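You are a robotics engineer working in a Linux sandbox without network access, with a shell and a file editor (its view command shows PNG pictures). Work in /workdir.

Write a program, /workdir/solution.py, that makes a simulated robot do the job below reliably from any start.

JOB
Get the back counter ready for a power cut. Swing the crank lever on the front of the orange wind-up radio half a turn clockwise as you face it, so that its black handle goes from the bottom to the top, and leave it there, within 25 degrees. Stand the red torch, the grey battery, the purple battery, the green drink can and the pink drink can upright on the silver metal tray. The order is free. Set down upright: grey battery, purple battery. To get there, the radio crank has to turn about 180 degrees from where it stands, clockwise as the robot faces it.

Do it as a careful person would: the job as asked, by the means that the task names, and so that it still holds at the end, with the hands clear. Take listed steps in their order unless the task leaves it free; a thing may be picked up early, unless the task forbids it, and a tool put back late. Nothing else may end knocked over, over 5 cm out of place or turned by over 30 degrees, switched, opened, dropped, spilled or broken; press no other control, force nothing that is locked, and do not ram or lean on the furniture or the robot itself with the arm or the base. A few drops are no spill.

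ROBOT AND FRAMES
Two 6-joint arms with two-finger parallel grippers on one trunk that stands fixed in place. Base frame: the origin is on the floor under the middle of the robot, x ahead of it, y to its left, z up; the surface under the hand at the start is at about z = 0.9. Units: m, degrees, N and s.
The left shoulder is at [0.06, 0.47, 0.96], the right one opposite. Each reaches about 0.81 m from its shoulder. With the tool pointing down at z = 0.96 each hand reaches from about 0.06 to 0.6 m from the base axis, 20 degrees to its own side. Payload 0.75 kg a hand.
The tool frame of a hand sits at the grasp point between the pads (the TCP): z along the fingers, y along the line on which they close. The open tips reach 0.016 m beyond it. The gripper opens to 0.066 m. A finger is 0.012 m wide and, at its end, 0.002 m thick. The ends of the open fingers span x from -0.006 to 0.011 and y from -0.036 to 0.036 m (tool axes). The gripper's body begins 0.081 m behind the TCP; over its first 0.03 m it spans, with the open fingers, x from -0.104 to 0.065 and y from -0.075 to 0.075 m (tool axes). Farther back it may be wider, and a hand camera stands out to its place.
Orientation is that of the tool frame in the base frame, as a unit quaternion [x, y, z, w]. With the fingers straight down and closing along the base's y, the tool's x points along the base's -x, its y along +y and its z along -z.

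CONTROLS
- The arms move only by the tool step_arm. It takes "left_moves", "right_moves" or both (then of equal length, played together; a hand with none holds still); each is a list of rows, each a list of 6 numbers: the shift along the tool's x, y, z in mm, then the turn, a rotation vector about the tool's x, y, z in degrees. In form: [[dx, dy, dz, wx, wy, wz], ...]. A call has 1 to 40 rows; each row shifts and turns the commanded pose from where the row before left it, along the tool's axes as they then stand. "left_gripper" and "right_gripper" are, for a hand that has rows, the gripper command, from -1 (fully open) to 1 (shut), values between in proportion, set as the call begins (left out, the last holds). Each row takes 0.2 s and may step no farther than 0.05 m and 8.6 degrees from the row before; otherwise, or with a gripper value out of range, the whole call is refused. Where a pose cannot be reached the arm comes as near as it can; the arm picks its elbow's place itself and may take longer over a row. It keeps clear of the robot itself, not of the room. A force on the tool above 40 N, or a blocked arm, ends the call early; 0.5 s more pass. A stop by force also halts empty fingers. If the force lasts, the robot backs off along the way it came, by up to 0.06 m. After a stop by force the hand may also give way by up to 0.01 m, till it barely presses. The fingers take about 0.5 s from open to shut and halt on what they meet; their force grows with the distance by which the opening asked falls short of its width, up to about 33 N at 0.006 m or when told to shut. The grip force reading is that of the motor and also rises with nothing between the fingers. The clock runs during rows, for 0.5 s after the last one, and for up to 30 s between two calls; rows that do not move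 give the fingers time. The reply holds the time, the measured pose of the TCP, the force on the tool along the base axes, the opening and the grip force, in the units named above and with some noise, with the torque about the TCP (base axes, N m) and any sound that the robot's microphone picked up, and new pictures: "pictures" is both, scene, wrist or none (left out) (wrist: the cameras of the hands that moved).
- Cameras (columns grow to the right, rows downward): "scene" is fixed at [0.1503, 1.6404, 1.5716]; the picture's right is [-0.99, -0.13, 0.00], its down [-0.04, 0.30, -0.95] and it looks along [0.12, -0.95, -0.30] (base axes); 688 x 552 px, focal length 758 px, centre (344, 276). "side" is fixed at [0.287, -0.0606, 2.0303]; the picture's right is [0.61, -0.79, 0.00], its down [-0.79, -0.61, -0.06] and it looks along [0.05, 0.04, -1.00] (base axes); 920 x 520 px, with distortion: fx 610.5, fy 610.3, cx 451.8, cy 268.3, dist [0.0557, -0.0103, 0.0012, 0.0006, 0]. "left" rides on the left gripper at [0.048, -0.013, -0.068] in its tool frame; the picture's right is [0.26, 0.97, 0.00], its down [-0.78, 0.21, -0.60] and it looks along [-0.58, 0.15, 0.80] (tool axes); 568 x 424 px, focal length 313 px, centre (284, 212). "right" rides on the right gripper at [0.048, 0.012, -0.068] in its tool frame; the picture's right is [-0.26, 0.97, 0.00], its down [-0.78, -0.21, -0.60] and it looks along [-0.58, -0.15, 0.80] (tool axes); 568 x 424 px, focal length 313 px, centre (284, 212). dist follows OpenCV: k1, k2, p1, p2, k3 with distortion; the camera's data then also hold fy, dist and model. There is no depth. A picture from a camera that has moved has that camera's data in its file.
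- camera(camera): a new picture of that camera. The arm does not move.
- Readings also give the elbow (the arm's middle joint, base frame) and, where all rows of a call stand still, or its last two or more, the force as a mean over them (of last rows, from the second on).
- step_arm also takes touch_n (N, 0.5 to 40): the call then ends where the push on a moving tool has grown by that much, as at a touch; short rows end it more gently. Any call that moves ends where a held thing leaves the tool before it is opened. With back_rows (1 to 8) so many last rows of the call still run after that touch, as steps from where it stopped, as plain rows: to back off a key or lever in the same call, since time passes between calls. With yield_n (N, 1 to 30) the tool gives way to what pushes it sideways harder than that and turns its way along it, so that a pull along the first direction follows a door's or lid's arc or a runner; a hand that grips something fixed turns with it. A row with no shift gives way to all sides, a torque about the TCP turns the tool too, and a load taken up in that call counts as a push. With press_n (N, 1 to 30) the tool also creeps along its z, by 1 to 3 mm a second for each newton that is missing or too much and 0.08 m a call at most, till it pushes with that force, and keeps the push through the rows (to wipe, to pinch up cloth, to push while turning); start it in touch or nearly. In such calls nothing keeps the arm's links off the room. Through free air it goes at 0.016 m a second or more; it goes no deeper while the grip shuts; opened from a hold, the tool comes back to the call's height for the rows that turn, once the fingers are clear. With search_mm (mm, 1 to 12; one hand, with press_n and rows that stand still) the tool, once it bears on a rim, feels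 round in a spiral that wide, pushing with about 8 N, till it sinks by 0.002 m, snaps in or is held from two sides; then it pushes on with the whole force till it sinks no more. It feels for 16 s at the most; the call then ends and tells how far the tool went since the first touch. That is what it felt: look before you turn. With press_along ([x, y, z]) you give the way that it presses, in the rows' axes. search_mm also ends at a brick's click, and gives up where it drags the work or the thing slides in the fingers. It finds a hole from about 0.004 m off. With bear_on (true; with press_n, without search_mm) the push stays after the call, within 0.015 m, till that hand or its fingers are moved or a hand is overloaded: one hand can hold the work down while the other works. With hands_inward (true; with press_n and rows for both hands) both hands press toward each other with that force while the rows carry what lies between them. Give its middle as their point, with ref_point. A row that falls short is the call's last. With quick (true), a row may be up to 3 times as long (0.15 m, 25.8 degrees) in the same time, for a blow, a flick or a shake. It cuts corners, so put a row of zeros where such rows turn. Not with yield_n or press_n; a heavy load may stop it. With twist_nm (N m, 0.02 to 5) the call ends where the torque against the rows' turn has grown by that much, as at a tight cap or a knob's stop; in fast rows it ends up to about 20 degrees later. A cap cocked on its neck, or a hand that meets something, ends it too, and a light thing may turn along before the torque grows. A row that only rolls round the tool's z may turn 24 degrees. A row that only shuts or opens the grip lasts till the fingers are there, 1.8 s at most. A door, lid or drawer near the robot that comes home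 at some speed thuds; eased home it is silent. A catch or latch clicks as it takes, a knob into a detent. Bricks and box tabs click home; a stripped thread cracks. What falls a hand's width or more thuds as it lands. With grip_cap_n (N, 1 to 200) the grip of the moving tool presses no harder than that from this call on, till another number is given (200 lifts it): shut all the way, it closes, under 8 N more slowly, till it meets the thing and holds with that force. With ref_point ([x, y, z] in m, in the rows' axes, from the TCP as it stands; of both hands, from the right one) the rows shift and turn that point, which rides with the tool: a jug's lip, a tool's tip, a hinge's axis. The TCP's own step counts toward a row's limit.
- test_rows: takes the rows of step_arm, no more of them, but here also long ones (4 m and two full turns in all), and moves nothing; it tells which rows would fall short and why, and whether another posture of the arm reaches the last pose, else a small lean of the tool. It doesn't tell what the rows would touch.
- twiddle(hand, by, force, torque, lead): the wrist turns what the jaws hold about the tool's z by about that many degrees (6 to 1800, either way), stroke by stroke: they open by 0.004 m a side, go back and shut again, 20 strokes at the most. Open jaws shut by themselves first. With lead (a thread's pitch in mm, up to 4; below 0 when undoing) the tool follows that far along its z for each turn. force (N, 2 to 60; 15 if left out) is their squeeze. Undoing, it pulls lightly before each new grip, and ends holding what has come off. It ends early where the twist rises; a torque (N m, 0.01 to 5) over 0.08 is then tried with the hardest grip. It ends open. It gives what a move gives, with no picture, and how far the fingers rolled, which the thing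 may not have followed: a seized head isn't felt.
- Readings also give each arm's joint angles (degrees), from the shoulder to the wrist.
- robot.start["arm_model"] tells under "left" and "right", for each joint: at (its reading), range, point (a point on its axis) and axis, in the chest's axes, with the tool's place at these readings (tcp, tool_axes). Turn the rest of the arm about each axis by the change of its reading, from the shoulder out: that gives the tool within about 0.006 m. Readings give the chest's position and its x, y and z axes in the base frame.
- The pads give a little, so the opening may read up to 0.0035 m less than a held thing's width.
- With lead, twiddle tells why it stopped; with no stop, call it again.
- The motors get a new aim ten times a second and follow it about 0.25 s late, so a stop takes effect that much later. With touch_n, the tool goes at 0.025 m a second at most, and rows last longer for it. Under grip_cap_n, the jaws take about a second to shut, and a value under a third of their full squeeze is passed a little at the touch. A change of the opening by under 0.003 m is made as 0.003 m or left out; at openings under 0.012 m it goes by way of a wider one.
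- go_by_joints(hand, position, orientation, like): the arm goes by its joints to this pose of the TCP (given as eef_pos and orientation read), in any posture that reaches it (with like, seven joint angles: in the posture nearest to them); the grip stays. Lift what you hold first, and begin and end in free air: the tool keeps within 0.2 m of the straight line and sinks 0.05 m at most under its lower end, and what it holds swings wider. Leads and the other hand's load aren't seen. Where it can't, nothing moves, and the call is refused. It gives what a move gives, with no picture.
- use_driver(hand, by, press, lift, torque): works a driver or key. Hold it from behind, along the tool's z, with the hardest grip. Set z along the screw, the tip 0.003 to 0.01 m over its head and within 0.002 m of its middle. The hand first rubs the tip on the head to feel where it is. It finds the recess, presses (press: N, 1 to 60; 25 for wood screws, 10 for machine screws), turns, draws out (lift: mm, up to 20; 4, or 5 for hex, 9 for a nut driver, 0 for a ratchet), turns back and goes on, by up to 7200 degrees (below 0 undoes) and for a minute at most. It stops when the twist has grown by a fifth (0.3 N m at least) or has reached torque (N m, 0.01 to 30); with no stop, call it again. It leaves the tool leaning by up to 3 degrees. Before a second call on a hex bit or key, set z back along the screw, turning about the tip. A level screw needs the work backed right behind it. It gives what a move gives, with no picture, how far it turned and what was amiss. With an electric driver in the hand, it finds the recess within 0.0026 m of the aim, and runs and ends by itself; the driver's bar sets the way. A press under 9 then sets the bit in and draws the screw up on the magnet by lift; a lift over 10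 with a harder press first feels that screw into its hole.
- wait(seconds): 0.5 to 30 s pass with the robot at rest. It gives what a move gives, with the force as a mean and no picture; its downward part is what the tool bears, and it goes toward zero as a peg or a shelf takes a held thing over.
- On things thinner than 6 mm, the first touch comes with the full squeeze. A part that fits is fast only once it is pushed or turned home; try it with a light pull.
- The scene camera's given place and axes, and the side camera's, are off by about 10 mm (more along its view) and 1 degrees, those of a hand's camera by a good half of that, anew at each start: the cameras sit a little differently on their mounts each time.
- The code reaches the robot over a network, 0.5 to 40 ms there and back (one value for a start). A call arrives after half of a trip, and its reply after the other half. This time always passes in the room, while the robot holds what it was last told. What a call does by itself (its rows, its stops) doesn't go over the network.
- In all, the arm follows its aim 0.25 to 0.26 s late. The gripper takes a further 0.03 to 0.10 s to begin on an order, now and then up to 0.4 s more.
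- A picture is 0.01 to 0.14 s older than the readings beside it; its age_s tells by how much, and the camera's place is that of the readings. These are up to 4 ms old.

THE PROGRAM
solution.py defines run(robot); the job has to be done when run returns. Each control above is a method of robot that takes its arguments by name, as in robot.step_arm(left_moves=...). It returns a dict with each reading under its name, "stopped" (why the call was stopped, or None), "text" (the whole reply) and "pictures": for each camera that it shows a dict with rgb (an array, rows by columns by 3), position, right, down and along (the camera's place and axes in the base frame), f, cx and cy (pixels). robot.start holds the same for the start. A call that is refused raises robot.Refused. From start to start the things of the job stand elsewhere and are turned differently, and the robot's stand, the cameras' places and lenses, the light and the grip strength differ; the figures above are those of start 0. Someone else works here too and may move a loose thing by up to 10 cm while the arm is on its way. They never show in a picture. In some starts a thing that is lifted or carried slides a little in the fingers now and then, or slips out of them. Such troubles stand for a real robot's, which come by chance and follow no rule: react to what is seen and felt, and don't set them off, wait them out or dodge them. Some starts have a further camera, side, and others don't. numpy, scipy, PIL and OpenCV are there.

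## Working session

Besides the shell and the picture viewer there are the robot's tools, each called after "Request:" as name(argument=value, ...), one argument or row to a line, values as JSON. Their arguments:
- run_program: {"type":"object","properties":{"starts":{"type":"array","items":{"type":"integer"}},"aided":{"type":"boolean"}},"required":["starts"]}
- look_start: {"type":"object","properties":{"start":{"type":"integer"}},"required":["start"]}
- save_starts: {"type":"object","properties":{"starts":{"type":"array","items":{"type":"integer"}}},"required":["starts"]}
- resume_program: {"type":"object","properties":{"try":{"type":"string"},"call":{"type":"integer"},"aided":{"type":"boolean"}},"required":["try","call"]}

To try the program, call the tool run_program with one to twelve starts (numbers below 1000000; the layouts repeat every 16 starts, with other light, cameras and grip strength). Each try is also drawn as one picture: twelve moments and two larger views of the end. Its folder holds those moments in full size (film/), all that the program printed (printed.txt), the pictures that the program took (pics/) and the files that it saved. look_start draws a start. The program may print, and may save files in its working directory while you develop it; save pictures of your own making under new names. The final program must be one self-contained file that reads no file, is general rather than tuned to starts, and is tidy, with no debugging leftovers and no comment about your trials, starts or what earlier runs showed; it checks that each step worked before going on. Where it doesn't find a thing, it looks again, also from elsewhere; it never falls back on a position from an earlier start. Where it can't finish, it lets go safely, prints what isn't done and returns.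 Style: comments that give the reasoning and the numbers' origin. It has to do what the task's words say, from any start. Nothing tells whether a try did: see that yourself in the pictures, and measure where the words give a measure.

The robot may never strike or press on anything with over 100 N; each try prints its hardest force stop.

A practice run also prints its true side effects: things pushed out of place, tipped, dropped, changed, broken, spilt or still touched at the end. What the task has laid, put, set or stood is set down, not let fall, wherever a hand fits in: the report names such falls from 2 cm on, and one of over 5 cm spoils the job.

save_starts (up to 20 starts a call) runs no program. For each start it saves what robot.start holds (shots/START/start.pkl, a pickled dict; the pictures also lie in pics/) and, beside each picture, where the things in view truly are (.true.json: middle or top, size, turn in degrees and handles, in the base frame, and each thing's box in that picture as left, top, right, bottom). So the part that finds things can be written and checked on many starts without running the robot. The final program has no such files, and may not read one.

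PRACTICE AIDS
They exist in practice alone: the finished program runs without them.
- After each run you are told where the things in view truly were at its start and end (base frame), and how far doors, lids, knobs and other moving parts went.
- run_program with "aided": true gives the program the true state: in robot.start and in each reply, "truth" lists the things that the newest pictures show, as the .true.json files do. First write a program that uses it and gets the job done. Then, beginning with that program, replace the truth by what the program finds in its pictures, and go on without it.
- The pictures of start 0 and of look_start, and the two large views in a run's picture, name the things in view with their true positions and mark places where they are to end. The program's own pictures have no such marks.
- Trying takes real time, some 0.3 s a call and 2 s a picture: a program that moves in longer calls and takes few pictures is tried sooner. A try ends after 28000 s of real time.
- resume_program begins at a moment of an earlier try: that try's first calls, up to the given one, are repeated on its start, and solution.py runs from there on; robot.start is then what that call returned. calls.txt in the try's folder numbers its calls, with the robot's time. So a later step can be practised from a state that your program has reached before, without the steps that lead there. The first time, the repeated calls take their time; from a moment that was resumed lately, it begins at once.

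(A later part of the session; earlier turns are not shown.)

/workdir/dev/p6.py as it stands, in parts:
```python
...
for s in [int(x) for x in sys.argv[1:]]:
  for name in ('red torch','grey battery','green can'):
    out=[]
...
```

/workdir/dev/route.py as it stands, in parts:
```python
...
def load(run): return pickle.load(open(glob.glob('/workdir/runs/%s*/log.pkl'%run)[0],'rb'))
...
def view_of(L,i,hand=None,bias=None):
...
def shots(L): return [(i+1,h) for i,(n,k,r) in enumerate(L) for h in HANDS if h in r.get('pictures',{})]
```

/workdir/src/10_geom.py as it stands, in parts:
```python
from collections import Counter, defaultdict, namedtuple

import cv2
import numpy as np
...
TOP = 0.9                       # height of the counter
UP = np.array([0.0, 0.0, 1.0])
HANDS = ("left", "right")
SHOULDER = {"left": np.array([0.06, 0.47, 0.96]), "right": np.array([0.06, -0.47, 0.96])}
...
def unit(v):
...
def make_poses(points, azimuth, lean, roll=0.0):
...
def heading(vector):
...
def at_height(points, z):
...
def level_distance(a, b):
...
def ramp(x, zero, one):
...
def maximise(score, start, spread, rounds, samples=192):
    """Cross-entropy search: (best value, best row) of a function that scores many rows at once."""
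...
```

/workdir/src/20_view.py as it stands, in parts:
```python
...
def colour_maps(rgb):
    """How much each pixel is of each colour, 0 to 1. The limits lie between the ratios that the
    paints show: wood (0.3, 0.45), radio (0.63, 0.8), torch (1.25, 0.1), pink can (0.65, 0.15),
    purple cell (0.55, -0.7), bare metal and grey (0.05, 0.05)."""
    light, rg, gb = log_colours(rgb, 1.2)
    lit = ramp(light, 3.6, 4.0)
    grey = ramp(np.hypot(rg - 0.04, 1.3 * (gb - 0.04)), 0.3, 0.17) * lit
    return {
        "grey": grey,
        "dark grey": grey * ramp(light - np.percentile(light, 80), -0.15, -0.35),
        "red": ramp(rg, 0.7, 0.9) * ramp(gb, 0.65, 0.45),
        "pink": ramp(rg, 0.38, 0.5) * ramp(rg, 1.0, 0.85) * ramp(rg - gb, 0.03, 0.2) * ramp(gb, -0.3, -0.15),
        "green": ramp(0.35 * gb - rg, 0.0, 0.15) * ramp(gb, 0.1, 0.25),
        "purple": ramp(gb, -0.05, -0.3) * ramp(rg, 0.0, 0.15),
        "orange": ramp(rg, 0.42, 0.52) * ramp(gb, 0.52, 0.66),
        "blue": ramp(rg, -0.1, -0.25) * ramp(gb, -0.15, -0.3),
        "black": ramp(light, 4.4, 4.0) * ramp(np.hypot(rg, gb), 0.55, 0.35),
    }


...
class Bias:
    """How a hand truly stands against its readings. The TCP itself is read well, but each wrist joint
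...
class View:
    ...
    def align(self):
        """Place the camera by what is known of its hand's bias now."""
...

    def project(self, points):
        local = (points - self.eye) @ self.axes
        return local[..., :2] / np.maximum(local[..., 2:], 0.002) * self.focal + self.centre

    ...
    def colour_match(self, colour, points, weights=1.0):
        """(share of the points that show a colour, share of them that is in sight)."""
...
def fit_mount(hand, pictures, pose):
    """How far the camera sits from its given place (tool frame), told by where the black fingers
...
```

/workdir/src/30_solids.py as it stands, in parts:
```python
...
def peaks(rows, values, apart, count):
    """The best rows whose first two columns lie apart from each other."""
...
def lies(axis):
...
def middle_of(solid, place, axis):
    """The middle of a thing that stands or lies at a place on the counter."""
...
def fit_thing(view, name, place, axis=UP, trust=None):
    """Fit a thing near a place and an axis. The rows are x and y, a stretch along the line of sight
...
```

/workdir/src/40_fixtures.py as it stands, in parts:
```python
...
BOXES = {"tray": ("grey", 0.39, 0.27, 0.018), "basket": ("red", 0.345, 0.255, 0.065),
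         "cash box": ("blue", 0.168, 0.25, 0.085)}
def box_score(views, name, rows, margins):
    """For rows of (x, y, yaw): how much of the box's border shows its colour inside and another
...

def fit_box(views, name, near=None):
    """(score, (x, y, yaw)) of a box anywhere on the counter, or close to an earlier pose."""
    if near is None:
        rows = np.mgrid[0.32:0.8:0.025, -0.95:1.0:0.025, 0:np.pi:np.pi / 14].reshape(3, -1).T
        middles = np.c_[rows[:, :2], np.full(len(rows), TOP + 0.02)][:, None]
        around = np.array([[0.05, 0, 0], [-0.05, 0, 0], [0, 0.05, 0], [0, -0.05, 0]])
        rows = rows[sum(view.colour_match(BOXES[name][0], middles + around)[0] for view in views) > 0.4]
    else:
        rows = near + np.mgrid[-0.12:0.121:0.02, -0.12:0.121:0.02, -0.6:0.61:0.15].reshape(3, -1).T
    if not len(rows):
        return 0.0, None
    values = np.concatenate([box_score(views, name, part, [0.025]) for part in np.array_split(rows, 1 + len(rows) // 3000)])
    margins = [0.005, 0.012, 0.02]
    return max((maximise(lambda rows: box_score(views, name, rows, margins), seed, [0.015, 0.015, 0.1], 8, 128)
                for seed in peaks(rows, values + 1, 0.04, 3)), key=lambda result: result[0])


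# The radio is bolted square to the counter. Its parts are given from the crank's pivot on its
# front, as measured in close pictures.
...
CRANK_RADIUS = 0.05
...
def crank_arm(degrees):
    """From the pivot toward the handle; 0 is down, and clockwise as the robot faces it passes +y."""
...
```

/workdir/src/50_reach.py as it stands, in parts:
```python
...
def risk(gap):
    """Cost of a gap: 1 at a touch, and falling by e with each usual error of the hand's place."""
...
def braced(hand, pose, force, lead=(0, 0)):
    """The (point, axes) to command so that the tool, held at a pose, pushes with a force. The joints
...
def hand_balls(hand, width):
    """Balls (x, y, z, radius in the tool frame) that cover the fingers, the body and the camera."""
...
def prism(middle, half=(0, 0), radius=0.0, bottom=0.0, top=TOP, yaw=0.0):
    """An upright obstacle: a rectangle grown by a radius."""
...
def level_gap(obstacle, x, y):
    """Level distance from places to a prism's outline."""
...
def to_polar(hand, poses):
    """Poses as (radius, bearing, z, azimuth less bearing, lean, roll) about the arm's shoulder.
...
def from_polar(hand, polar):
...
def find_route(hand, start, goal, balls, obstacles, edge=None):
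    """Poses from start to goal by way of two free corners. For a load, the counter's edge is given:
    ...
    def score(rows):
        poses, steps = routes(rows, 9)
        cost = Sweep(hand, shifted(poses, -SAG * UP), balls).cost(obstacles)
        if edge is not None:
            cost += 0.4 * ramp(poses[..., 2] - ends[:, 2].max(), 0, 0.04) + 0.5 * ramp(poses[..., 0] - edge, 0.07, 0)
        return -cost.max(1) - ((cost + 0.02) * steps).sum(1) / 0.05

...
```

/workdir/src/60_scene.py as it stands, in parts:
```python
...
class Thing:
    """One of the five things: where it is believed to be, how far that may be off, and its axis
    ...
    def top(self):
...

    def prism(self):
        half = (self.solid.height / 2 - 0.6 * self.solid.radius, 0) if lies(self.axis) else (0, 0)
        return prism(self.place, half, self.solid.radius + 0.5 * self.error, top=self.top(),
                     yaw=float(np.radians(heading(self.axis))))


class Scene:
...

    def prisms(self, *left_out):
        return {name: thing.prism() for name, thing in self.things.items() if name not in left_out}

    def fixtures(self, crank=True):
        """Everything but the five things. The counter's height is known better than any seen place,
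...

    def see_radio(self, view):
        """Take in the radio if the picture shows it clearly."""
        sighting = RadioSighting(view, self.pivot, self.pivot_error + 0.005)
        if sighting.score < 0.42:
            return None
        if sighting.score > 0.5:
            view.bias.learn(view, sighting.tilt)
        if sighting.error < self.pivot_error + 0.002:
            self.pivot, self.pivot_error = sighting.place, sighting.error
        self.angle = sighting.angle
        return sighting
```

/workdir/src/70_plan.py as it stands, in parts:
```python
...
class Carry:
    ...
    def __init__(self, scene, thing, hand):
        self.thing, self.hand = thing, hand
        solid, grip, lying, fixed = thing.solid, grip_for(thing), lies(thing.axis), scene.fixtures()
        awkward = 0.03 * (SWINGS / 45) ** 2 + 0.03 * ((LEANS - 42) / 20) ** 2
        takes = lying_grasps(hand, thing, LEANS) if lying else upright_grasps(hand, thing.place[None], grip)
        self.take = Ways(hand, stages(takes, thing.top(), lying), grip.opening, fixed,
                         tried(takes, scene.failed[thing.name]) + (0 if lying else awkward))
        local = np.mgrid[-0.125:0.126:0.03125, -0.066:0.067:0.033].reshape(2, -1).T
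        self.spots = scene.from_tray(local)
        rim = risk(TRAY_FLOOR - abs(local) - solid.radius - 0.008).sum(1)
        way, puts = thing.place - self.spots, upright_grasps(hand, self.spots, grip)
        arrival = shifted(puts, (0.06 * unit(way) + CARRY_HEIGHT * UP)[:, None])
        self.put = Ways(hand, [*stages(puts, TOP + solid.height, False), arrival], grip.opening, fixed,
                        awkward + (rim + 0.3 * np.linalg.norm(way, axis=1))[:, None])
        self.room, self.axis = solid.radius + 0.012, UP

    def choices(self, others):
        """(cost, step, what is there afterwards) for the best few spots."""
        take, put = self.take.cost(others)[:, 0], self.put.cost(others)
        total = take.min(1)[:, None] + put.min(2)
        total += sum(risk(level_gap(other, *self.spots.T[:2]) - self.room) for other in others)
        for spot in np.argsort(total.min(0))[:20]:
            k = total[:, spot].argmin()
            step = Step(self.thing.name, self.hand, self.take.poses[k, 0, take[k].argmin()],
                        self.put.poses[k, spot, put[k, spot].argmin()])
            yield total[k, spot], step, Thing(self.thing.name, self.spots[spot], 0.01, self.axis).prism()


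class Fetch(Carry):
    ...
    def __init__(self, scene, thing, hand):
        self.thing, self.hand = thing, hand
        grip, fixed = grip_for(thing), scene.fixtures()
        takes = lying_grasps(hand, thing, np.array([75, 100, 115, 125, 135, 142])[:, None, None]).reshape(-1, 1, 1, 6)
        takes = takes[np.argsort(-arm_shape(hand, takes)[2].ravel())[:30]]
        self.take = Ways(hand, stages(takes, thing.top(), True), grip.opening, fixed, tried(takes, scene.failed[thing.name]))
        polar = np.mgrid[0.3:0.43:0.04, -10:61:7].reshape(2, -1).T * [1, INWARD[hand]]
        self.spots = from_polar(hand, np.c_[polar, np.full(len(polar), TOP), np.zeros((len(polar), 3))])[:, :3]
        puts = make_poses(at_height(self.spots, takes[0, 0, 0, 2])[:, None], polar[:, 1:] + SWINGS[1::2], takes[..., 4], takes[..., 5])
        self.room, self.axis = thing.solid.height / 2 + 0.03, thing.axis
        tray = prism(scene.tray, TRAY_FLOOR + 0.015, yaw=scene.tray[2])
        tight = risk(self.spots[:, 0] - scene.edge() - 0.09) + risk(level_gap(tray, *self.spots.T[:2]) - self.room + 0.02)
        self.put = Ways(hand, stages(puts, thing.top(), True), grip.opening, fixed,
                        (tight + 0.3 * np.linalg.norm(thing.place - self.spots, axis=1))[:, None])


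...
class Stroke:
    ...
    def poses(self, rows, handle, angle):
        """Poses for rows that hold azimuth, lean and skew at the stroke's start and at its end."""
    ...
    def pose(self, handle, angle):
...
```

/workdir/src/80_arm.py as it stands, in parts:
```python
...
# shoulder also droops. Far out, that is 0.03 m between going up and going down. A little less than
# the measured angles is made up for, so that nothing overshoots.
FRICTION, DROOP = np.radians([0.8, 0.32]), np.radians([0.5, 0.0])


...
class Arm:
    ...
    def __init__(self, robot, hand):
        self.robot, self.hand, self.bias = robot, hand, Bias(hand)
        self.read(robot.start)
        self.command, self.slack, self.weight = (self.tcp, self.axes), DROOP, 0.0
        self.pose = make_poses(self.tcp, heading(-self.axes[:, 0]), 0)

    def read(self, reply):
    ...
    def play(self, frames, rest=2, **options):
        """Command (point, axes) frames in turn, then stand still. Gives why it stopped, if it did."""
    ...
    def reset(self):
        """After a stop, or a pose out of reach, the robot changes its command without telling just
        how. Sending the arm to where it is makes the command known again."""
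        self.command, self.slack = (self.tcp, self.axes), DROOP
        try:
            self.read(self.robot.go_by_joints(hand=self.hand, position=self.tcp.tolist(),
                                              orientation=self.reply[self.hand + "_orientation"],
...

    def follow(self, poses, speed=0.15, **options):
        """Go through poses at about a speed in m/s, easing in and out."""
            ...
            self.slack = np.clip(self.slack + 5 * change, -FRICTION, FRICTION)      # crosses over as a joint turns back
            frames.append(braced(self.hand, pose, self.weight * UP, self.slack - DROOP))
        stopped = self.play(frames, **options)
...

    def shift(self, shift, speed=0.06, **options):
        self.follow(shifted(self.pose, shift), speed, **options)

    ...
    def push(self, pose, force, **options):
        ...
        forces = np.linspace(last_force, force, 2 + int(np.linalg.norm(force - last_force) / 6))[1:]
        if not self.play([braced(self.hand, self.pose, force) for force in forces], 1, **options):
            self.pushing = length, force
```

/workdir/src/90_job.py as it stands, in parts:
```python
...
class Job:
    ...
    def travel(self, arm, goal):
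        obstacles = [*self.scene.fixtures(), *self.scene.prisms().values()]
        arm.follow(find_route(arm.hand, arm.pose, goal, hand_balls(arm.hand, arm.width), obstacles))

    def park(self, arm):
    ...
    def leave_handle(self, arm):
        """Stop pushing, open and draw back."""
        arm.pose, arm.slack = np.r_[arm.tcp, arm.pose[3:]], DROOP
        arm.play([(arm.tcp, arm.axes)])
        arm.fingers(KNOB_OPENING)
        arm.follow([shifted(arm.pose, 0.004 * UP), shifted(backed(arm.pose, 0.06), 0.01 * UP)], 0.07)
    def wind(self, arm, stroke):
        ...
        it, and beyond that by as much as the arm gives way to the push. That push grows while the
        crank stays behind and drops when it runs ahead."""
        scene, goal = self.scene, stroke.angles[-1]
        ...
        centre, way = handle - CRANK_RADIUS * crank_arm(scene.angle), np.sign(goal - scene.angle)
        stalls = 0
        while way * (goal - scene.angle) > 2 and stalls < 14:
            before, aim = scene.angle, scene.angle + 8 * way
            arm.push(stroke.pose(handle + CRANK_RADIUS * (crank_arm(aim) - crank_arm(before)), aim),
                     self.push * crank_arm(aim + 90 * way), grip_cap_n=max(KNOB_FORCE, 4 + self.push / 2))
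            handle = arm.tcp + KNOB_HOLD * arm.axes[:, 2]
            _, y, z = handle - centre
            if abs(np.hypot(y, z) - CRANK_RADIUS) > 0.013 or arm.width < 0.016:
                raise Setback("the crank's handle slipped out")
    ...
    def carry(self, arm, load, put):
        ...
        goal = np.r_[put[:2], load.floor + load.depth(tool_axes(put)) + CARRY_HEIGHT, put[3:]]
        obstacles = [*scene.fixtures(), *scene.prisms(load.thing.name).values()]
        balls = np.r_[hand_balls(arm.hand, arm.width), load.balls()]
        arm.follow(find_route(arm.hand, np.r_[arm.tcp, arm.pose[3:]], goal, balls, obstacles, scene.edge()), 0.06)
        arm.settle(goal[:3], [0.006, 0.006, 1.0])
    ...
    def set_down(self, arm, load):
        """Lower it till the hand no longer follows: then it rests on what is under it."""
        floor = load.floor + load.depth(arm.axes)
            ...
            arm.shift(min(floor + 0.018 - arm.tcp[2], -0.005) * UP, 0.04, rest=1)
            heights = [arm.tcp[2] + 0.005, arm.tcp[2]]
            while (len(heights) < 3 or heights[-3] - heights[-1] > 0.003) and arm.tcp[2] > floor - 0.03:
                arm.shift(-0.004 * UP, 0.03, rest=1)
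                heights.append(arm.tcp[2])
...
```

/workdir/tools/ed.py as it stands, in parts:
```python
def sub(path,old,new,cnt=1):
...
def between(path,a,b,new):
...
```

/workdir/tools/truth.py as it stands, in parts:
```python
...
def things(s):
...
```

```bash
cd /workdir && cp -r src src_v4 && cat tools/ed.py && PYTHONPATH=tools python - <<'E'
from ed import *
# --- routes keep wider of the things
sub('src/60_scene.py','''    def prism(self):
        half = (self.solid.height / 2 - 0.6 * self.solid.radius, 0) if lies(self.axis) else (0, 0)
        return prism(self.place, half, self.solid.radius + 0.5 * self.error, top=self.top(),
                     yaw=float(np.radians(heading(self.axis))))
''','''    def prism(self, margin=0.0):
        half = (self.solid.height / 2 - 0.6 * self.solid.radius, 0) if lies(self.axis) else (0, 0)
        return prism(self.place, half, self.solid.radius + 0.5 * self.error + margin, top=self.top() + margin / 2,
                     yaw=float(np.radians(heading(self.axis))))

    def patch(self, view):
        """The outline of the part of a picture that it may take up."""
        ends = middle_of(self.solid, self.place, self.axis) + np.array([[-0.5], [0.5]]) * self.solid.height * self.axis
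        around = unit(np.cross(self.axis, [[1, 0, 1], [1, 1, 1], [0, 1, 1], [-1, 1, 1]]))
        corners = ends[:, None] + (self.solid.radius + self.error) * np.r_[around, -around]
        return cv2.convexHull(np.int32(np.clip(view.project(corners.reshape(-1, 3)), -2000, 2000)))
''')
sub('src/60_scene.py','''    def prisms(self, *left_out):
        return {name: thing.prism() for name, thing in self.things.items() if name not in left_out}
''','''    def prisms(self):
        return {name: thing.prism() for name, thing in self.things.items()}

    def obstacles(self, held=None):
        """What a route keeps off. A hand on its way is less sure of its place than one that has
        looked and settled, and a touch is enough to topple a thing, so these get a wide berth."""
        return [*self.fixtures(), *(thing.prism(0.02) for thing in self.things.values() if thing.name != held)]
''')
sub('src/50_reach.py','cost += 0.4 * ramp(poses[..., 2] - ends[:, 2].max(), 0, 0.04) + 0.5 * ramp(poses[..., 0] - edge, 0.07, 0)',
 'cost += 0.25 * ramp(poses[..., 2] - ends[:, 2].max(), 0, 0.04) + 0.4 * ramp(poses[..., 0] - edge, 0.07, 0)')
sub('src/90_job.py','''        obstacles = [*self.scene.fixtures(), *self.scene.prisms().values()]
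        arm.follow(find_route(arm.hand, arm.pose, goal, hand_balls(arm.hand, arm.width), obstacles))
''','''        arm.follow(find_route(arm.hand, arm.pose, goal, hand_balls(arm.hand, arm.width), self.scene.obstacles()))
        arm.learn_droop()
''')
sub('src/90_job.py','''        obstacles = [*scene.fixtures(), *scene.prisms(load.thing.name).values()]
        balls = np.r_[hand_balls(arm.hand, arm.width), load.balls()]
''','''        balls, obstacles = np.r_[hand_balls(arm.hand, arm.width), load.balls()], scene.obstacles(load.thing.name)
''')
# --- the order keeps the way clear
sub('src/70_plan.py','''        self.room, self.axis = solid.radius + 0.012, UP

''','''        self.room, self.axis, self.known = solid.radius + 0.012, UP, {}

    def crowding(self, other):
        """For each spot, the cost of another thing that stands close to it or in the way to it."""
        if other not in self.known:
            start, ends = (to_polar(self.hand, make_poses(x, 0, 0)) for x in (self.thing.place, self.spots))
            way = from_polar(self.hand, start + np.linspace(0.15, 0.8, 9)[:, None, None] * (ends - start))
            self.known[other] = (risk(level_gap(other, *self.spots.T[:2]) - self.room)
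                                 + 0.25 * ramp(level_gap(other, way[..., 0], way[..., 1]).min(0), 0.07, 0.02))
        return self.known[other]

''')
sub('src/70_plan.py','''        total = take.min(1)[:, None] + put.min(2)
        total += sum(risk(level_gap(other, *self.spots.T[:2]) - self.room) for other in others)
''','''        total = take.min(1)[:, None] + put.min(2) + sum(map(self.crowding, others))
''')
sub('src/70_plan.py','self.room, self.axis = thing.solid.height / 2 + 0.03, thing.axis','self.room, self.axis, self.known = thing.solid.height / 2 + 0.03, thing.axis, {}')
# --- droop
sub('src/80_arm.py','''# the measured angles is made up for, so that nothing overshoots.
FRICTION, DROOP = np.radians([0.8, 0.32]), np.radians([0.5, 0.0])
''','''# the measured friction is made up for, so that nothing overshoots. The droop is learnt as it goes.
FRICTION, USUAL_DROOP = np.radians([0.8, 0.32]), np.radians([0.5, 0.0])
''')
sub('src/80_arm.py','self.command, self.slack, self.weight = (self.tcp, self.axes), DROOP, 0.0','self.command, self.slack, self.droop, self.weight = (self.tcp, self.axes), USUAL_DROOP, USUAL_DROOP, 0.0')
sub('src/80_arm.py','self.command, self.slack = (self.tcp, self.axes), DROOP','self.command, self.slack = (self.tcp, self.axes), self.droop')
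sub('src/80_arm.py','self.slack - DROOP))','self.slack - self.droop))')
sub('src/80_arm.py','''    def shift(self, shift''','''    def learn_droop(self):
        """After a move through free air: take in a part of how far the hand has ended too low."""
        sunk = (self.pose[2] - self.tcp[2]) / level_distance(self.tcp, SHOULDER[self.hand])
        self.droop = np.clip(self.droop + [0.25 * sunk, 0], 0, np.radians(2))

    def relax(self):
        """Stop pushing: be told to be where the hand is."""
        self.pose, self.slack = np.r_[self.tcp, self.pose[3:]], np.zeros(2)
        self.play([(self.tcp + self.droop[0] * level_distance(self.tcp, SHOULDER[self.hand]) * UP, self.axes)])

    def shift(self, shift''')
sub('src/80_arm.py','[braced(self.hand, self.pose, force) for force in forces]','[braced(self.hand, self.pose, force, -self.droop) for force in forces]')
sub('src/90_job.py','''        arm.pose, arm.slack = np.r_[arm.tcp, arm.pose[3:]], DROOP
        arm.play([(arm.tcp, arm.axes)])
''','''        arm.relax()
''')
# --- crank: keep to the circle
sub('src/90_job.py','''        crank stays behind and drops when it runs ahead."""''','''        crank stays behind and drops when it runs ahead. Where the hand strays from the handle's
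        circle, the pads are sliding, and it is pushed back."""''')
sub('src/90_job.py','''        stalls = 0
''','''        stalls, astray = 0, 0.0
''')
sub('src/90_job.py','''                     self.push * crank_arm(aim + 90 * way), grip_cap_n''','''                     self.push * crank_arm(aim + 90 * way) - np.clip(800 * astray, -6, 6) * crank_arm(aim),
                     grip_cap_n''')
sub('src/90_job.py','''            if abs(np.hypot(y, z) - CRANK_RADIUS) > 0.013 or''','''            astray = np.hypot(y, z) - CRANK_RADIUS
            if abs(astray) > 0.013 or''')
# --- set down
sub('src/90_job.py','''        """Lower it till the hand no longer follows: then it rests on what is under it."""''','''        """Lower it till the hand no longer follows: then it rests on what is under it. The joints
        can also stick for a step or two, so a halt well above the tray has to last longer."""''')
sub('src/90_job.py','''            heights = [arm.tcp[2] + 0.005, arm.tcp[2]]
            while (len(heights) < 3 or heights[-3] - heights[-1] > 0.003) and arm.tcp[2] > floor - 0.03:
''','''            heights = [np.inf] * 4 + [arm.tcp[2]]
            while heights[-3 if arm.tcp[2] < floor + 0.009 else -5] - arm.tcp[2] > 0.003 and arm.tcp[2] > floor - 0.03:
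''')
# --- tray
between('src/40_fixtures.py','def fit_box(','# The radio is bolted','''def fit_box(views, name, near=None, within=0.0):
    """(score, (x, y, yaw)) of a box anywhere on the counter, or within some way of an earlier pose."""
    if near is None:
        rows = np.mgrid[0.32:0.8:0.025, -0.95:1.0:0.025, 0:np.pi:np.pi / 14].reshape(3, -1).T
        middles = np.c_[rows[:, :2], np.full(len(rows), TOP + 0.02)][:, None]
        around = np.array([[0.05, 0, 0], [-0.05, 0, 0], [0, 0.05, 0], [0, -0.05, 0]])
        rows = rows[sum(view.colour_match(BOXES[name][0], middles + around)[0] for view in views) > 0.4]
    else:
        limits = within * np.array([1, 1, 5])
        rows = near + limits * np.mgrid[-1:1:13j, -1:1:13j, -1:1:9j].reshape(3, -1).T
    if not len(rows):
        return 0.0, None

    def score(rows, margins=(0.005, 0.012, 0.02)):
        # A side that is out of sight can't place the box, so it stays where it was in that respect.
        return box_score(views, name, rows, margins) - (near is not None and 0.03 * (((rows - near) / limits) ** 2).sum(1))

    values = np.concatenate([score(part, [0.025]) for part in np.array_split(rows, 1 + len(rows) // 3000)])
    return max((maximise(score, seed, [0.015, 0.015, 0.1], 8, 128) for seed in peaks(rows, values + 9, 0.04, 3)),
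               key=lambda result: result[0])


''')
sub('src/60_scene.py','''    def see_radio(self''','''    def tray_elsewhere(self, views):
        """The tray's pose if the pictures fit another one much better than the known one."""
        views = [view.align().without([thing.patch(view) for thing in self.things.values()]) for view in views]
        (here, _), (there, pose) = (fit_box(views, "tray", self.tray, within) for within in (0.012, 0.12))
        return pose if there > here + 0.25 * len(views) else None

    def see_radio(self''')
sub('src/20_view.py','''    def project(self, points):''','''    def without(self, patches):
        """The same view with some patches counted as out of sight."""
        view = copy(self)
        view.free = self.free.copy()
        for patch in patches:
            cv2.fillConvexPoly(view.free, patch, 0)
        return view

    def project(self, points):''')
sub('src/10_geom.py','from collections import Counter, defaultdict, namedtuple\n','from collections import Counter, defaultdict, namedtuple\nfrom copy import copy\n')
E
cat >> dev/route.py <<'E'
import re
def biases(run,L):
    """the hands' biases as at the end of a run"""
    B={h:Bias(h) for h in HANDS}; S=shots(L); tr=open(glob.glob('/workdir/runs/%s*/trace.txt'%run)[0]).read().splitlines()
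    for h in HANDS:
        own=[i for i,x in S if x==h][:4]; r=L[own[-1]-1][2]
        q,B[h].mount=fit_mount(h,[L[i-1][2]['pictures'][h] for i in own],(np.array(r[h+'_eef_pos']),Rotation.from_quat(r[h+'_orientation']).as_matrix()))
    hand={i:h for i,h in S}
    for l in tr:
        m=re.match(r'\[(\d+)\] (see|radio).*bias \[(.*)\]',l)
        if m and int(m.group(1))>17 and int(m.group(1)) in hand and ('rng 0.1' in l or m.group(2)=='radio'):
            b=B[hand[int(m.group(1))]]; b.weights=np.eye(3)*1e4; b.evidence=1e4*np.radians([float(x) for x in m.group(3).split()])
    return B
def true_things(L,i):
    last={}
    for n,k,r in L[:i]:
        T=r.get('truth') or []
        for t in T: last[t.get('id') or (t['name'],t.get('body'))]=t
    return last
def tag(run): return {int(m.group(1)):m.group(2) for m in (re.match(r'\[(\d+)\]    [lr] (\S+)',l) for l in open(glob.glob('/workdir/runs/%s*/trace.txt'%run)[0])) if m}
E
cd dev; python - <<'E'
from route import *
L=load('022_start32'); print(L[118][2]['truth'])
E
```

```text
def sub(path,old,new,cnt=1):
    path='/workdir/'+path; s=open(path).read(); assert old in s,(path,old[:70]); open(path,'w').write(s.replace(old,new,cnt))
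def between(path,a,b,new):
    path='/workdir/'+path; s=open(path).read(); i=s.index(a); j=s.index(b,i+1) if b else len(s); open(path,'w').write(s[:i]+new+s[j:])
[{'name': 'radio crank', 'centre': [0.657, 0.088, 1.009], 'handles': [[0.623, 0.087, 1.035]], 'moves': 'turns', 'axis': [1.0, 0.0, 0.0], 'pivot': [0.685, 0.09, 0.985], 'now': 183.9, 'shut_open': [0.0, 360.0]}, {'name': 'torch battery', 'centre': [0.308, -0.386, 0.93], 'size': [0.033, 0.033, 0.061], 'yaw': -103.0, 'tilt': 0, 'foot_top_z': [0.9, 0.961]}, {'name': 'baking tray', 'centre': [0.473, 0.037, 0.909], 'size': [0.39, 0.27, 0.018], 'yaw': 83.0, 'tilt': 0, 'foot_top_z': [0.9, 0.918]}, {'name': 'torch', 'centre': [0.38, -0.243, 0.975], 'size': [0.054, 0.054, 0.15], 'yaw': 52.0, 'tilt': 0, 'foot_top_z': [0.9, 1.05]}, {'name': 'torch battery', 'centre': [0.503, -0.314, 0.93], 'size': [0.033, 0.033, 0.061], 'yaw': 45.0, 'tilt': 0, 'foot_top_z': [0.9, 0.961]}, {'name': 'drink can', 'centre': [0.364, 0.408, 0.967], 'size': [0.058, 0.058, 0.134], 'yaw': 133.0, 'tilt': 0, 'foot_top_z': [0.9, 1.034]}, {'name': 'drink can', 'centre': [0.368, 0.303, 0.967], 'size': [0.058, 0.058, 0.134], 'yaw': -91.0, 'tilt': 0, 'foot_top_z': [0.9, 1.034]}, {'name': 'post tray', 'centre': [0.585, -0.55, 0.932], 'size': [0.255, 0.345, 0.065], 'yaw': -90.0, 'tilt': 0, 'foot_top_z': [0.9, 0.965]}]
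```

```bash
cd /workdir/dev && export OMP_NUM_THREADS=1 OPENBLAS_NUM_THREADS=1 && cat >> route.py <<'E'
def things_at(L,i):
    """true things as known at call i: list of truth dicts (nearest-matched over time)"""
    cur=[]
    for n,k,r in L[:i]:
        T=[t for t in r.get('truth') or [] if t['name'] in('torch','torch battery','drink can')]; used=set()
        pairs=sorted(((np.linalg.norm(np.subtract(t['centre'],c['centre'])),a,b) for a,t in enumerate(T) for b,c in enumerate(cur) if c['name']==t['name']))
        done=set()
        for d,a,b in pairs:
            if a in done or b in used: continue
            full=sum(c['name']==T[a]['name'] for c in cur)>=(1 if T[a]['name']=='torch' else 2)
            if d<.02 or full: cur[b]=T[a]; used.add(b); done.add(a)
        cur+=[t for a,t in enumerate(T) if a not in done]
    return cur
def true_tray(L):
    t=[t for n,k,r in L for t in r.get('truth') or [] if t['name']=='baking tray'][-1]; return np.r_[t['centre'][:2],np.radians(t['yaw'])%np.pi]
E
cat > r4.py <<'E'
from route import *
rng=np.random.default_rng(1)
for run in sys.argv[1:]:
    L=load(run); B=biases(run,L); TG=tag(run); tray=true_tray(L); S=shots(L)
    groups=[[ (i,h)] for i,h in S if TG.get(i)=='carry/look']; vt=[(i,h) for i,h in S if TG.get(i)=='view_tray/look']; groups+=[vt[k:k+2] for k in range(0,len(vt),2)]
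    for g in groups:
        th=[Thing({'torch':'red torch','torch battery':'grey battery','drink can':'pink can'}[t['name']],at_height(t['centre'],TOP)+[*rng.normal(0,.005,2),0],.01) for t in things_at(L,g[0][0]) if t['tilt']<20]
        V=[view_of(L,i,h,B[h]) for i,h in g]; V=[v.without([t.patch(v) for t in th]) for v in V]
        for v in V: v.free=v.free*(cv2.dilate(v.colours['black'],np.ones((5,5)))<.5)
        out=[]
        for d in (0,0,.04,.06,.1):
            a=rng.uniform(0,7); bel=tray+[*rng.normal(0,.006,2),rng.normal(0,.025)]+[d*np.cos(a),d*np.sin(a),0]
            (here,_),(there,p)=(fit_box(V,'tray',bel,w) for w in (.012,.12))
            out.append('%.2f%+.2f(%2.0f)'%(here/len(V),(there-here)/len(V),1000*level_distance(p,tray)))
        print(run,g,' '.join(out),flush=True)
E
(python r4.py 021_start37 022_start32 022_start42 > /tmp/a1 & python r4.py 021_start39 022_start43 022_start4/ > /tmp/a2; wait); cat /tmp/a1 /tmp/a2
```

```text
021_start37 [(102, 'left')] 0.74+0.03(11) 0.76+0.02(13) 0.61+0.17(12) 0.22+0.55(10) -0.09+0.84(13)
021_start37 [(127, 'right')] 0.69+0.01(10) 0.68+0.02( 9) 0.17+0.53(10) 0.18+0.51( 9) 0.00+0.67( 9)
021_start37 [(151, 'left')] 0.66+0.07(13) 0.69+0.04(13) 0.53+0.20(13) 0.37+0.35(13) 0.00+0.71(13)
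021_start37 [(177, 'left')] 0.67+0.03(12) 0.64+0.06(14) 0.57+0.14(12) 0.41+0.28(12) -0.15+0.83(12)
021_start37 [(204, 'right')] 0.66+0.04(13) 0.67+0.02(13) 0.35+0.33(14) 0.11+0.58(13) 0.07+0.60(13)
021_start37 [(12, 'left'), (15, 'right')] 0.61+0.00( 4) 0.60+0.02( 4) 0.46+0.15( 1) 0.25+0.36( 1) 0.20+0.41( 1)
021_start37 [(218, 'left'), (221, 'right')] 0.40+0.03( 8) 0.41+0.02( 9) 0.36+0.07( 8) 0.06+0.37( 8) 0.02+0.40( 7)
022_start32 [(127, 'left')] 0.47+0.01( 5) 0.46+0.02( 5) 0.43+0.05( 6) 0.05+0.43( 6) -0.06+0.52( 6)
022_start32 [(154, 'right')] 0.73+0.03(15) 0.71+0.05(14) 0.42+0.33(15) 0.03+0.72(14) 0.12+0.62(14)
022_start32 [(258, 'left')] 0.62+0.01( 7) 0.62+0.01( 6) 0.28+0.34( 7) 0.21+0.41( 7) -0.05+0.66( 7)
022_start32 [(284, 'right')] 0.60+0.04(16) 0.59+0.05(16) 0.48+0.17(12) 0.41+0.23(12) -0.09+0.71(16)
022_start32 [(12, 'left'), (15, 'right')] 0.54+0.01( 4) 0.54+0.02( 4) 0.39+0.17( 4) 0.23+0.32( 4) 0.24+0.30( 4)
022_start32 [(298, 'left'), (301, 'right')] 0.40+0.00( 2) 0.39+0.01( 2) 0.30+0.10( 2) 0.18+0.22( 2) -0.02+0.41( 3)
022_start42 [(103, 'left')] 0.43+0.02( 5) 0.44+0.01( 5) 0.12+0.32( 4) 0.18+0.26( 5) 0.23+0.20( 4)
022_start42 [(126, 'left')] 0.47+0.01( 5) 0.48+0.01( 5) 0.32+0.16( 5) 0.05+0.42( 5) 0.08+0.37( 6)
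022_start42 [(150, 'left')] 0.37+0.02(11) 0.37+0.02(10) 0.25+0.13(10) 0.05+0.33(10) 0.16+0.21(11)
022_start42 [(177, 'right')] 0.28+0.09(17) 0.30+0.06(15) 0.10+0.26(16) 0.11+0.24(15) 0.11+0.23(14)
022_start42 [(203, 'right')] 0.31+0.08(17) 0.35+0.05(17) 0.16+0.24(18) 0.08+0.32(17) -0.00+0.38(17)
022_start42 [(12, 'left'), (15, 'right')] 0.55+0.01( 7) 0.54+0.03( 7) 0.39+0.17( 7) 0.19+0.37( 7) 0.01+0.54( 8)
022_start42 [(217, 'left'), (220, 'right')] 0.38+0.03( 4) 0.40+0.01( 6) 0.20+0.21( 4) 0.08+0.33( 4) 0.16+0.24( 5)
021_start39 [(101, 'right')] 0.54+0.07(13) 0.57+0.04(13) 0.42+0.18(13) -0.00+0.60(13) -0.04+0.63(13)
021_start39 [(130, 'left')] 0.61+0.02(11) 0.61+0.02(10) 0.20+0.43(11) 0.13+0.50(11) -0.05+0.67(11)
021_start39 [(159, 'right')] 0.44+0.04(11) 0.42+0.05(11) 0.22+0.25(11) 0.24+0.23(14) 0.06+0.39(11)
021_start39 [(183, 'left')] 0.56+0.02(10) 0.56+0.02(10) 0.33+0.24( 9) 0.02+0.55( 9) -0.12+0.67(10)
021_start39 [(207, 'right')] 0.38+0.04(13) 0.39+0.03(10) 0.06+0.35(11) 0.06+0.36(10) -0.00+0.40(10)
021_start39 [(12, 'left'), (15, 'right')] 0.47+0.00( 5) 0.45+0.01( 4) 0.36+0.11( 4) 0.05+0.41( 5) 0.07+0.39( 5)
021_start39 [(220, 'left'), (223, 'right')] 0.31+0.02( 5) 0.31+0.02( 5) 0.24+0.09( 5) 0.17+0.16( 7) -0.01+0.33( 5)
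022_start43 [(105, 'left')] 0.48+0.08(19) 0.46+0.11(20) 0.31+0.25(20) 0.13+0.42(20) 0.02+0.52(20)
022_start43 [(131, 'left')] 0.46+0.04(16) 0.43+0.07(19) 0.44+0.06(20) 0.17+0.33(16) 0.02+0.46(16)
022_start43 [(157, 'right')] 0.46+0.01(11) 0.43+0.04(12) 0.25+0.21(12) 0.05+0.41(12) 0.02+0.44(11)
022_start43 [(180, 'left')] 0.32+0.10(15) 0.32+0.10(16) 0.33+0.09(15) 0.28+0.14(15) -0.04+0.44(14)
022_start43 [(204, 'right')] 0.36+0.04(12) 0.35+0.05(10) 0.04+0.36(12) 0.23+0.17(14) 0.02+0.36(14)
022_start43 [(237, 'right')] 0.43+0.00(11) 0.43+0.01(10) 0.02+0.42(10) 0.09+0.34(10) 0.01+0.42(12)
022_start43 [(12, 'left'), (15, 'right')] 0.44+0.02( 8) 0.45+0.01( 8) 0.36+0.10( 8) 0.15+0.30( 8) 0.11+0.34( 8)
022_start43 [(217, 'left'), (220, 'right')] 0.30+0.01( 5) 0.30+0.00( 6) 0.09+0.21( 6) 0.09+0.20( 6) -0.02+0.31( 6)
022_start43 [(317, 'left'), (320, 'right')] 0.33+0.02( 3) 0.35+0.01( 3) 0.16+0.18( 3) 0.20+0.15( 3) 0.12+0.22( 3)Traceback (most recent call last):
  File "/workdir/dev/r4.py", line 4, in <module>
    L=load(run); B=biases(run,L); TG=tag(run); tray=true_tray(L); S=shots(L)
  File "/workdir/dev/route.py", line 3, in load
    def load(run): return pickle.load(open(glob.glob('/workdir/runs/%s*/log.pkl'%run)[0],'rb'))
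                                           ~~~~~~~~~~~~~~~~~~~~~~~~~~~~~~~~~~~~~~~~~~^^^
IndexError: list index out of range
```

```bash
cd /workdir/dev && export OMP_NUM_THREADS=1 OPENBLAS_NUM_THREADS=1 && sed -i "s#def load(run): .*#def rdir(run): return sorted(glob.glob('/workdir/runs/%s*'%run))[0]\ndef load(run): return pickle.load(open(rdir(run)+'/log.pkl','rb'))#; s#glob.glob('/workdir/runs/%s\*/trace.txt'%run)\[0\]#rdir(run)+'/trace.txt'#" route.py && cat > r5.py <<'E'
from route import *
rng=np.random.default_rng(1)
for run in sys.argv[1:]:
    L=load(run); B=biases(run,L); TG=tag(run); S=shots(L); tr=open(rdir(run)+'/trace.txt').read().splitlines()
    for k,(i,h) in enumerate(S):
        if TG.get(i)!='pick/look': continue
        j=S[k-1][0]; v=view_of(L,i,h,B[h])
        sees=[re.match(r'\[\d+\] see (\w+ \w+) .* rng (\S+) at \((\S+) (\S+)\)',l) for l in tr if l.startswith('[%d] see'%j)]
        m=min(sees,key=lambda m:level_distance([float(m.group(3))/1e3,float(m.group(4))/1e3],v.tcp)); name=m.group(1); p=np.array([float(m.group(3))/1e3,float(m.group(4))/1e3,TOP])
        s0=fit_thing(view_of(L,j,h,B[h]),name,p,UP,.01); g=fit_thing(v,name,s0.place,UP,.004)
        # pretend that the hand stood elsewhere: move the view
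        out=[]
        for d in (.02,.035,.06):
            r=[]
            for a in np.arange(6)*np.pi/3:
                q=s0.place+[d*np.cos(a),d*np.sin(a),0]; f=fit_thing(v,name,q,UP,.004)
                r.append('%.2f%s'%(f.score,'*' if level_distance(f.place,q)>.012 else ''))
            out.append(' '.join(r))
        print(run[-7:],i,name[:8],'%.2f e%.2f c%.2f seen %.2f d %.0f'%(g.score,g.edges,g.colour,g.seen,1000*level_distance(g.place,s0.place)),' | '.join(out),flush=True)
E
(python r5.py 021_start37 022_start32 022_start42 > /tmp/a1 & python r5.py 021_start39 022_start43 022_start4 > /tmp/a2; wait); cat /tmp/a1 /tmp/a2
```

```text
start37 97 red torc 0.69 e0.57 c0.24 seen 0.38 d 2 0.69* 0.22 0.39* 0.32 0.70* 0.69* | 0.26 0.14 0.12 0.10 0.13 0.15 | 0.07 0.17 0.10 0.00 0.03 0.18
start37 120 pink can 0.76 e0.47 c0.58 seen 0.42 d 0 0.59* 0.45 0.55 0.55* 0.77* 0.60 | 0.29 0.42 0.41 0.34 0.47* 0.56 | 0.27 0.23 0.23 0.40 0.52 0.26
start37 144 purple b 1.10 e0.77 c0.67 seen 0.63 d 0 1.10* 0.81* 1.05* 1.05* 1.09* 0.78* | 0.59 0.25 0.15 0.13 0.11 0.51 | 0.39 0.20 0.01 0.00 0.05 0.13
start37 171 grey bat 1.11 e0.74 c0.73 seen 0.72 d 2 1.10* 1.04* 1.11* 1.11* 1.11* 1.10* | 0.76* 0.32 0.02 0.00 0.05 0.22 | 0.38 0.06 0.08 0.00 0.00 0.09
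start37 197 green ca 0.76 e0.48 c0.56 seen 0.41 d 2 0.70* 0.75* 0.54 0.52 0.76* 0.72* | 0.46* 0.39 0.40* 0.39 0.33 0.56* | 0.39* 0.37 0.06 0.26 0.24 0.37
start32 121 grey bat 1.05 e0.77 c0.56 seen 0.66 d 2 0.72* 0.70* 1.04* 1.00* 1.05* 0.27 | 0.51 0.47* 0.08 0.05 0.14 0.15 | 0.34 0.24 0.00 0.00 0.01 0.19
start32 148 green ca 0.78 e0.43 c0.70 seen 0.30 d 0 0.73* 0.77* 0.62* 0.63 0.65* 0.78* | 0.61 0.70* 0.42* 0.49* 0.27 0.33* | 0.43 0.47 0.04 0.00 0.41 0.33
start32 251 purple b 1.14 e0.86 c0.56 seen 0.60 d 1 0.72* 0.74 0.74* 1.14* 1.11* 1.14* | 0.58* 0.64 0.31 0.04 0.08 0.01 | 0.02 0.40 0.15 0.10 0.00 0.00
start32 279 pink can 0.73 e0.49 c0.49 seen 0.41 d 2 0.71* 0.71* 0.72* 0.48 0.73* 0.50* | 0.47 0.21 0.35* 0.50 0.36 0.38 | 0.28 0.24 0.05 0.00 0.27 0.33
start42 97 grey bat 1.05 e0.65 c0.80 seen 0.73 d 3 1.06* 1.07* 1.06* 1.06* 1.06* 1.05* | 0.58 0.23 0.22 0.32 0.08 0.10 | 0.50 0.21 0.09 0.00 0.18 0.12
start42 120 red torc 0.79 e0.63 c0.32 seen 0.39 d 1 0.76* 0.78* 0.78* 0.78* 0.77* 0.78* | 0.34 0.28 0.08 0.05 0.09 0.13 | 0.28 0.21 0.07 0.00 0.03 0.18
start42 145 purple b 1.03 e0.65 c0.78 seen 0.59 d 7 1.00* 1.01* 0.77* 0.89* 1.03* 0.80 | 0.73* 0.15 0.59 0.68* 0.68 0.89 | 0.62 0.23 0.16 0.13 0.65 0.64*
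start42 170 green ca 0.52 e0.24 c0.56 seen 0.32 d 2 0.41 0.51* 0.47 0.53* 0.40 0.43 | 0.39 0.18 0.38 0.44 0.41 0.41 | 0.41* 0.33 0.15 0.00 0.49 0.35
start42 196 pink can 0.75 e0.46 c0.58 seen 0.44 d 1 0.74* 0.75* 0.70* 0.47 0.36 0.74* | 0.53* 0.20 0.40* 0.38 0.33 0.44* | 0.36 0.42 0.08 0.00 0.28* 0.33
start39 95 red torc 0.45 e0.33 c0.25 seen 0.25 d 4 0.47* 0.02 0.02 0.03 0.33* 0.48 | 0.14 0.14 0.03 0.03 0.07 0.25 | 0.17 0.06 0.00 0.00 0.15 0.14
start39 124 purple b 0.61 e0.34 c0.56 seen 0.48 d 3 0.19 0.83 1.00* 0.53* 1.01* 0.09 | 0.10 0.79 0.61* 0.04 0.00 0.11 | 0.13 0.65 0.28* 0.00 0.00 0.00
start39 152 pink can 0.89 e0.54 c0.69 seen 0.37 d 1 0.77* 0.87* 0.89* 0.89* 0.89* 0.89* | 0.63* 0.54 0.27 0.34* 0.45* 0.23 | 0.31 0.35 0.17 0.01 0.00 0.34
start39 178 grey bat 1.07 e0.62 c0.89 seen 0.67 d 3 0.84* 1.08* 1.03* 1.01* 1.08* 1.07* | 0.68 0.24 0.06 0.10 0.20 0.75* | 0.44 0.10 0.00 0.00 0.10 0.21
start39 201 green ca 1.00 e0.65 c0.70 seen 0.41 d 2 1.00* 1.00* 1.00* 1.00* 1.00* 1.01* | 0.60* 0.63* 0.09 0.51* 0.60* 0.16 | 0.31 0.25 0.05 0.00 0.00 0.13
start43 99 red torc 0.57 e0.46 c0.23 seen 0.30 d 3 0.47* 0.40* 0.12 0.55* 0.56* 0.56* | 0.28 0.29* 0.07 0.04 0.04 0.09 | 0.18 0.14 0.08 0.00 0.06 0.15
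start43 125 purple b 1.27 e0.82 c0.89 seen 0.72 d 1 1.27* 1.28* 1.28* 1.27* 1.27* 1.27* | 0.55* 0.31 0.17* 0.16 0.14 0.24 | 0.38 0.13 0.15 0.00 0.03 0.06
start43 151 green ca 0.79 e0.46 c0.66 seen 0.36 d 4 0.62 0.78* 0.81* 0.81* 0.80* 0.65 | 0.58 0.36* 0.45* 0.49* 0.48 0.49 | 0.38 0.22 0.02 0.00 0.36 0.31
start43 174 grey bat 1.22 e0.73 c0.98 seen 0.74 d 3 1.18* 1.24* 1.22* 1.22* 1.22* 1.24* | 0.57 0.13 0.09 0.11 0.12 0.48* | 0.38 0.06 0.00 0.00 0.16 0.08
start43 199 pink can 0.67 e0.43 c0.49 seen 0.36 d 2 0.62 0.68* 0.54* 0.50 0.48* 0.52 | 0.43 0.20 0.39* 0.40 0.28 0.45* | 0.34 0.08 0.01 0.18 0.37 0.30
start43 230 green ca 0.84 e0.52 c0.63 seen 0.38 d 2 0.66 0.79* 0.58 0.83* 0.82* 0.61 | 0.53* 0.31 0.49* 0.32 0.25 0.60 | 0.36 0.28 0.00 0.00 0.11 0.32
_start4 96 red torc 0.46 e0.34 c0.25 seen 0.22 d 2 0.42* 0.06 0.16 0.27 0.45* 0.41* | 0.11 0.09 0.03 0.03 0.16 0.30 | 0.08 0.00 0.12 0.00 0.09 0.20
_start4 137 grey bat 0.90 e0.62 c0.56 seen 0.59 d 2 0.86* 0.90* 0.07 0.18 0.88* 0.87* | 0.60 0.35* 0.09 0.02 0.08 0.30 | 0.45* 0.06 0.00 0.00 0.00 0.08
_start4 161 purple b 1.18 e0.84 c0.67 seen 0.69 d 0 1.11* 1.17* 1.17* 1.18* 1.17* 1.05* | 0.70* 0.26 0.00 0.06 0.13 0.21 | 0.31 0.03 0.00 0.00 0.01 0.10
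_start4 185 green ca 0.91 e0.56 c0.70 seen 0.39 d 1 0.88* 0.89* 0.91* 0.91* 0.91* 0.91* | 0.64 0.64* 0.06 0.47* 0.46* 0.62* | 0.48* 0.17* 0.02 0.00 0.21 0.35
_start4 209 pink can 0.93 e0.61 c0.63 seen 0.46 d 1 0.91* 0.92* 0.92* 0.89* 0.93* 0.92* | 0.56 0.63* 0.74* 0.50 0.52* 0.62* | 0.33 0.12 0.04 0.00 0.15 0.20*
```

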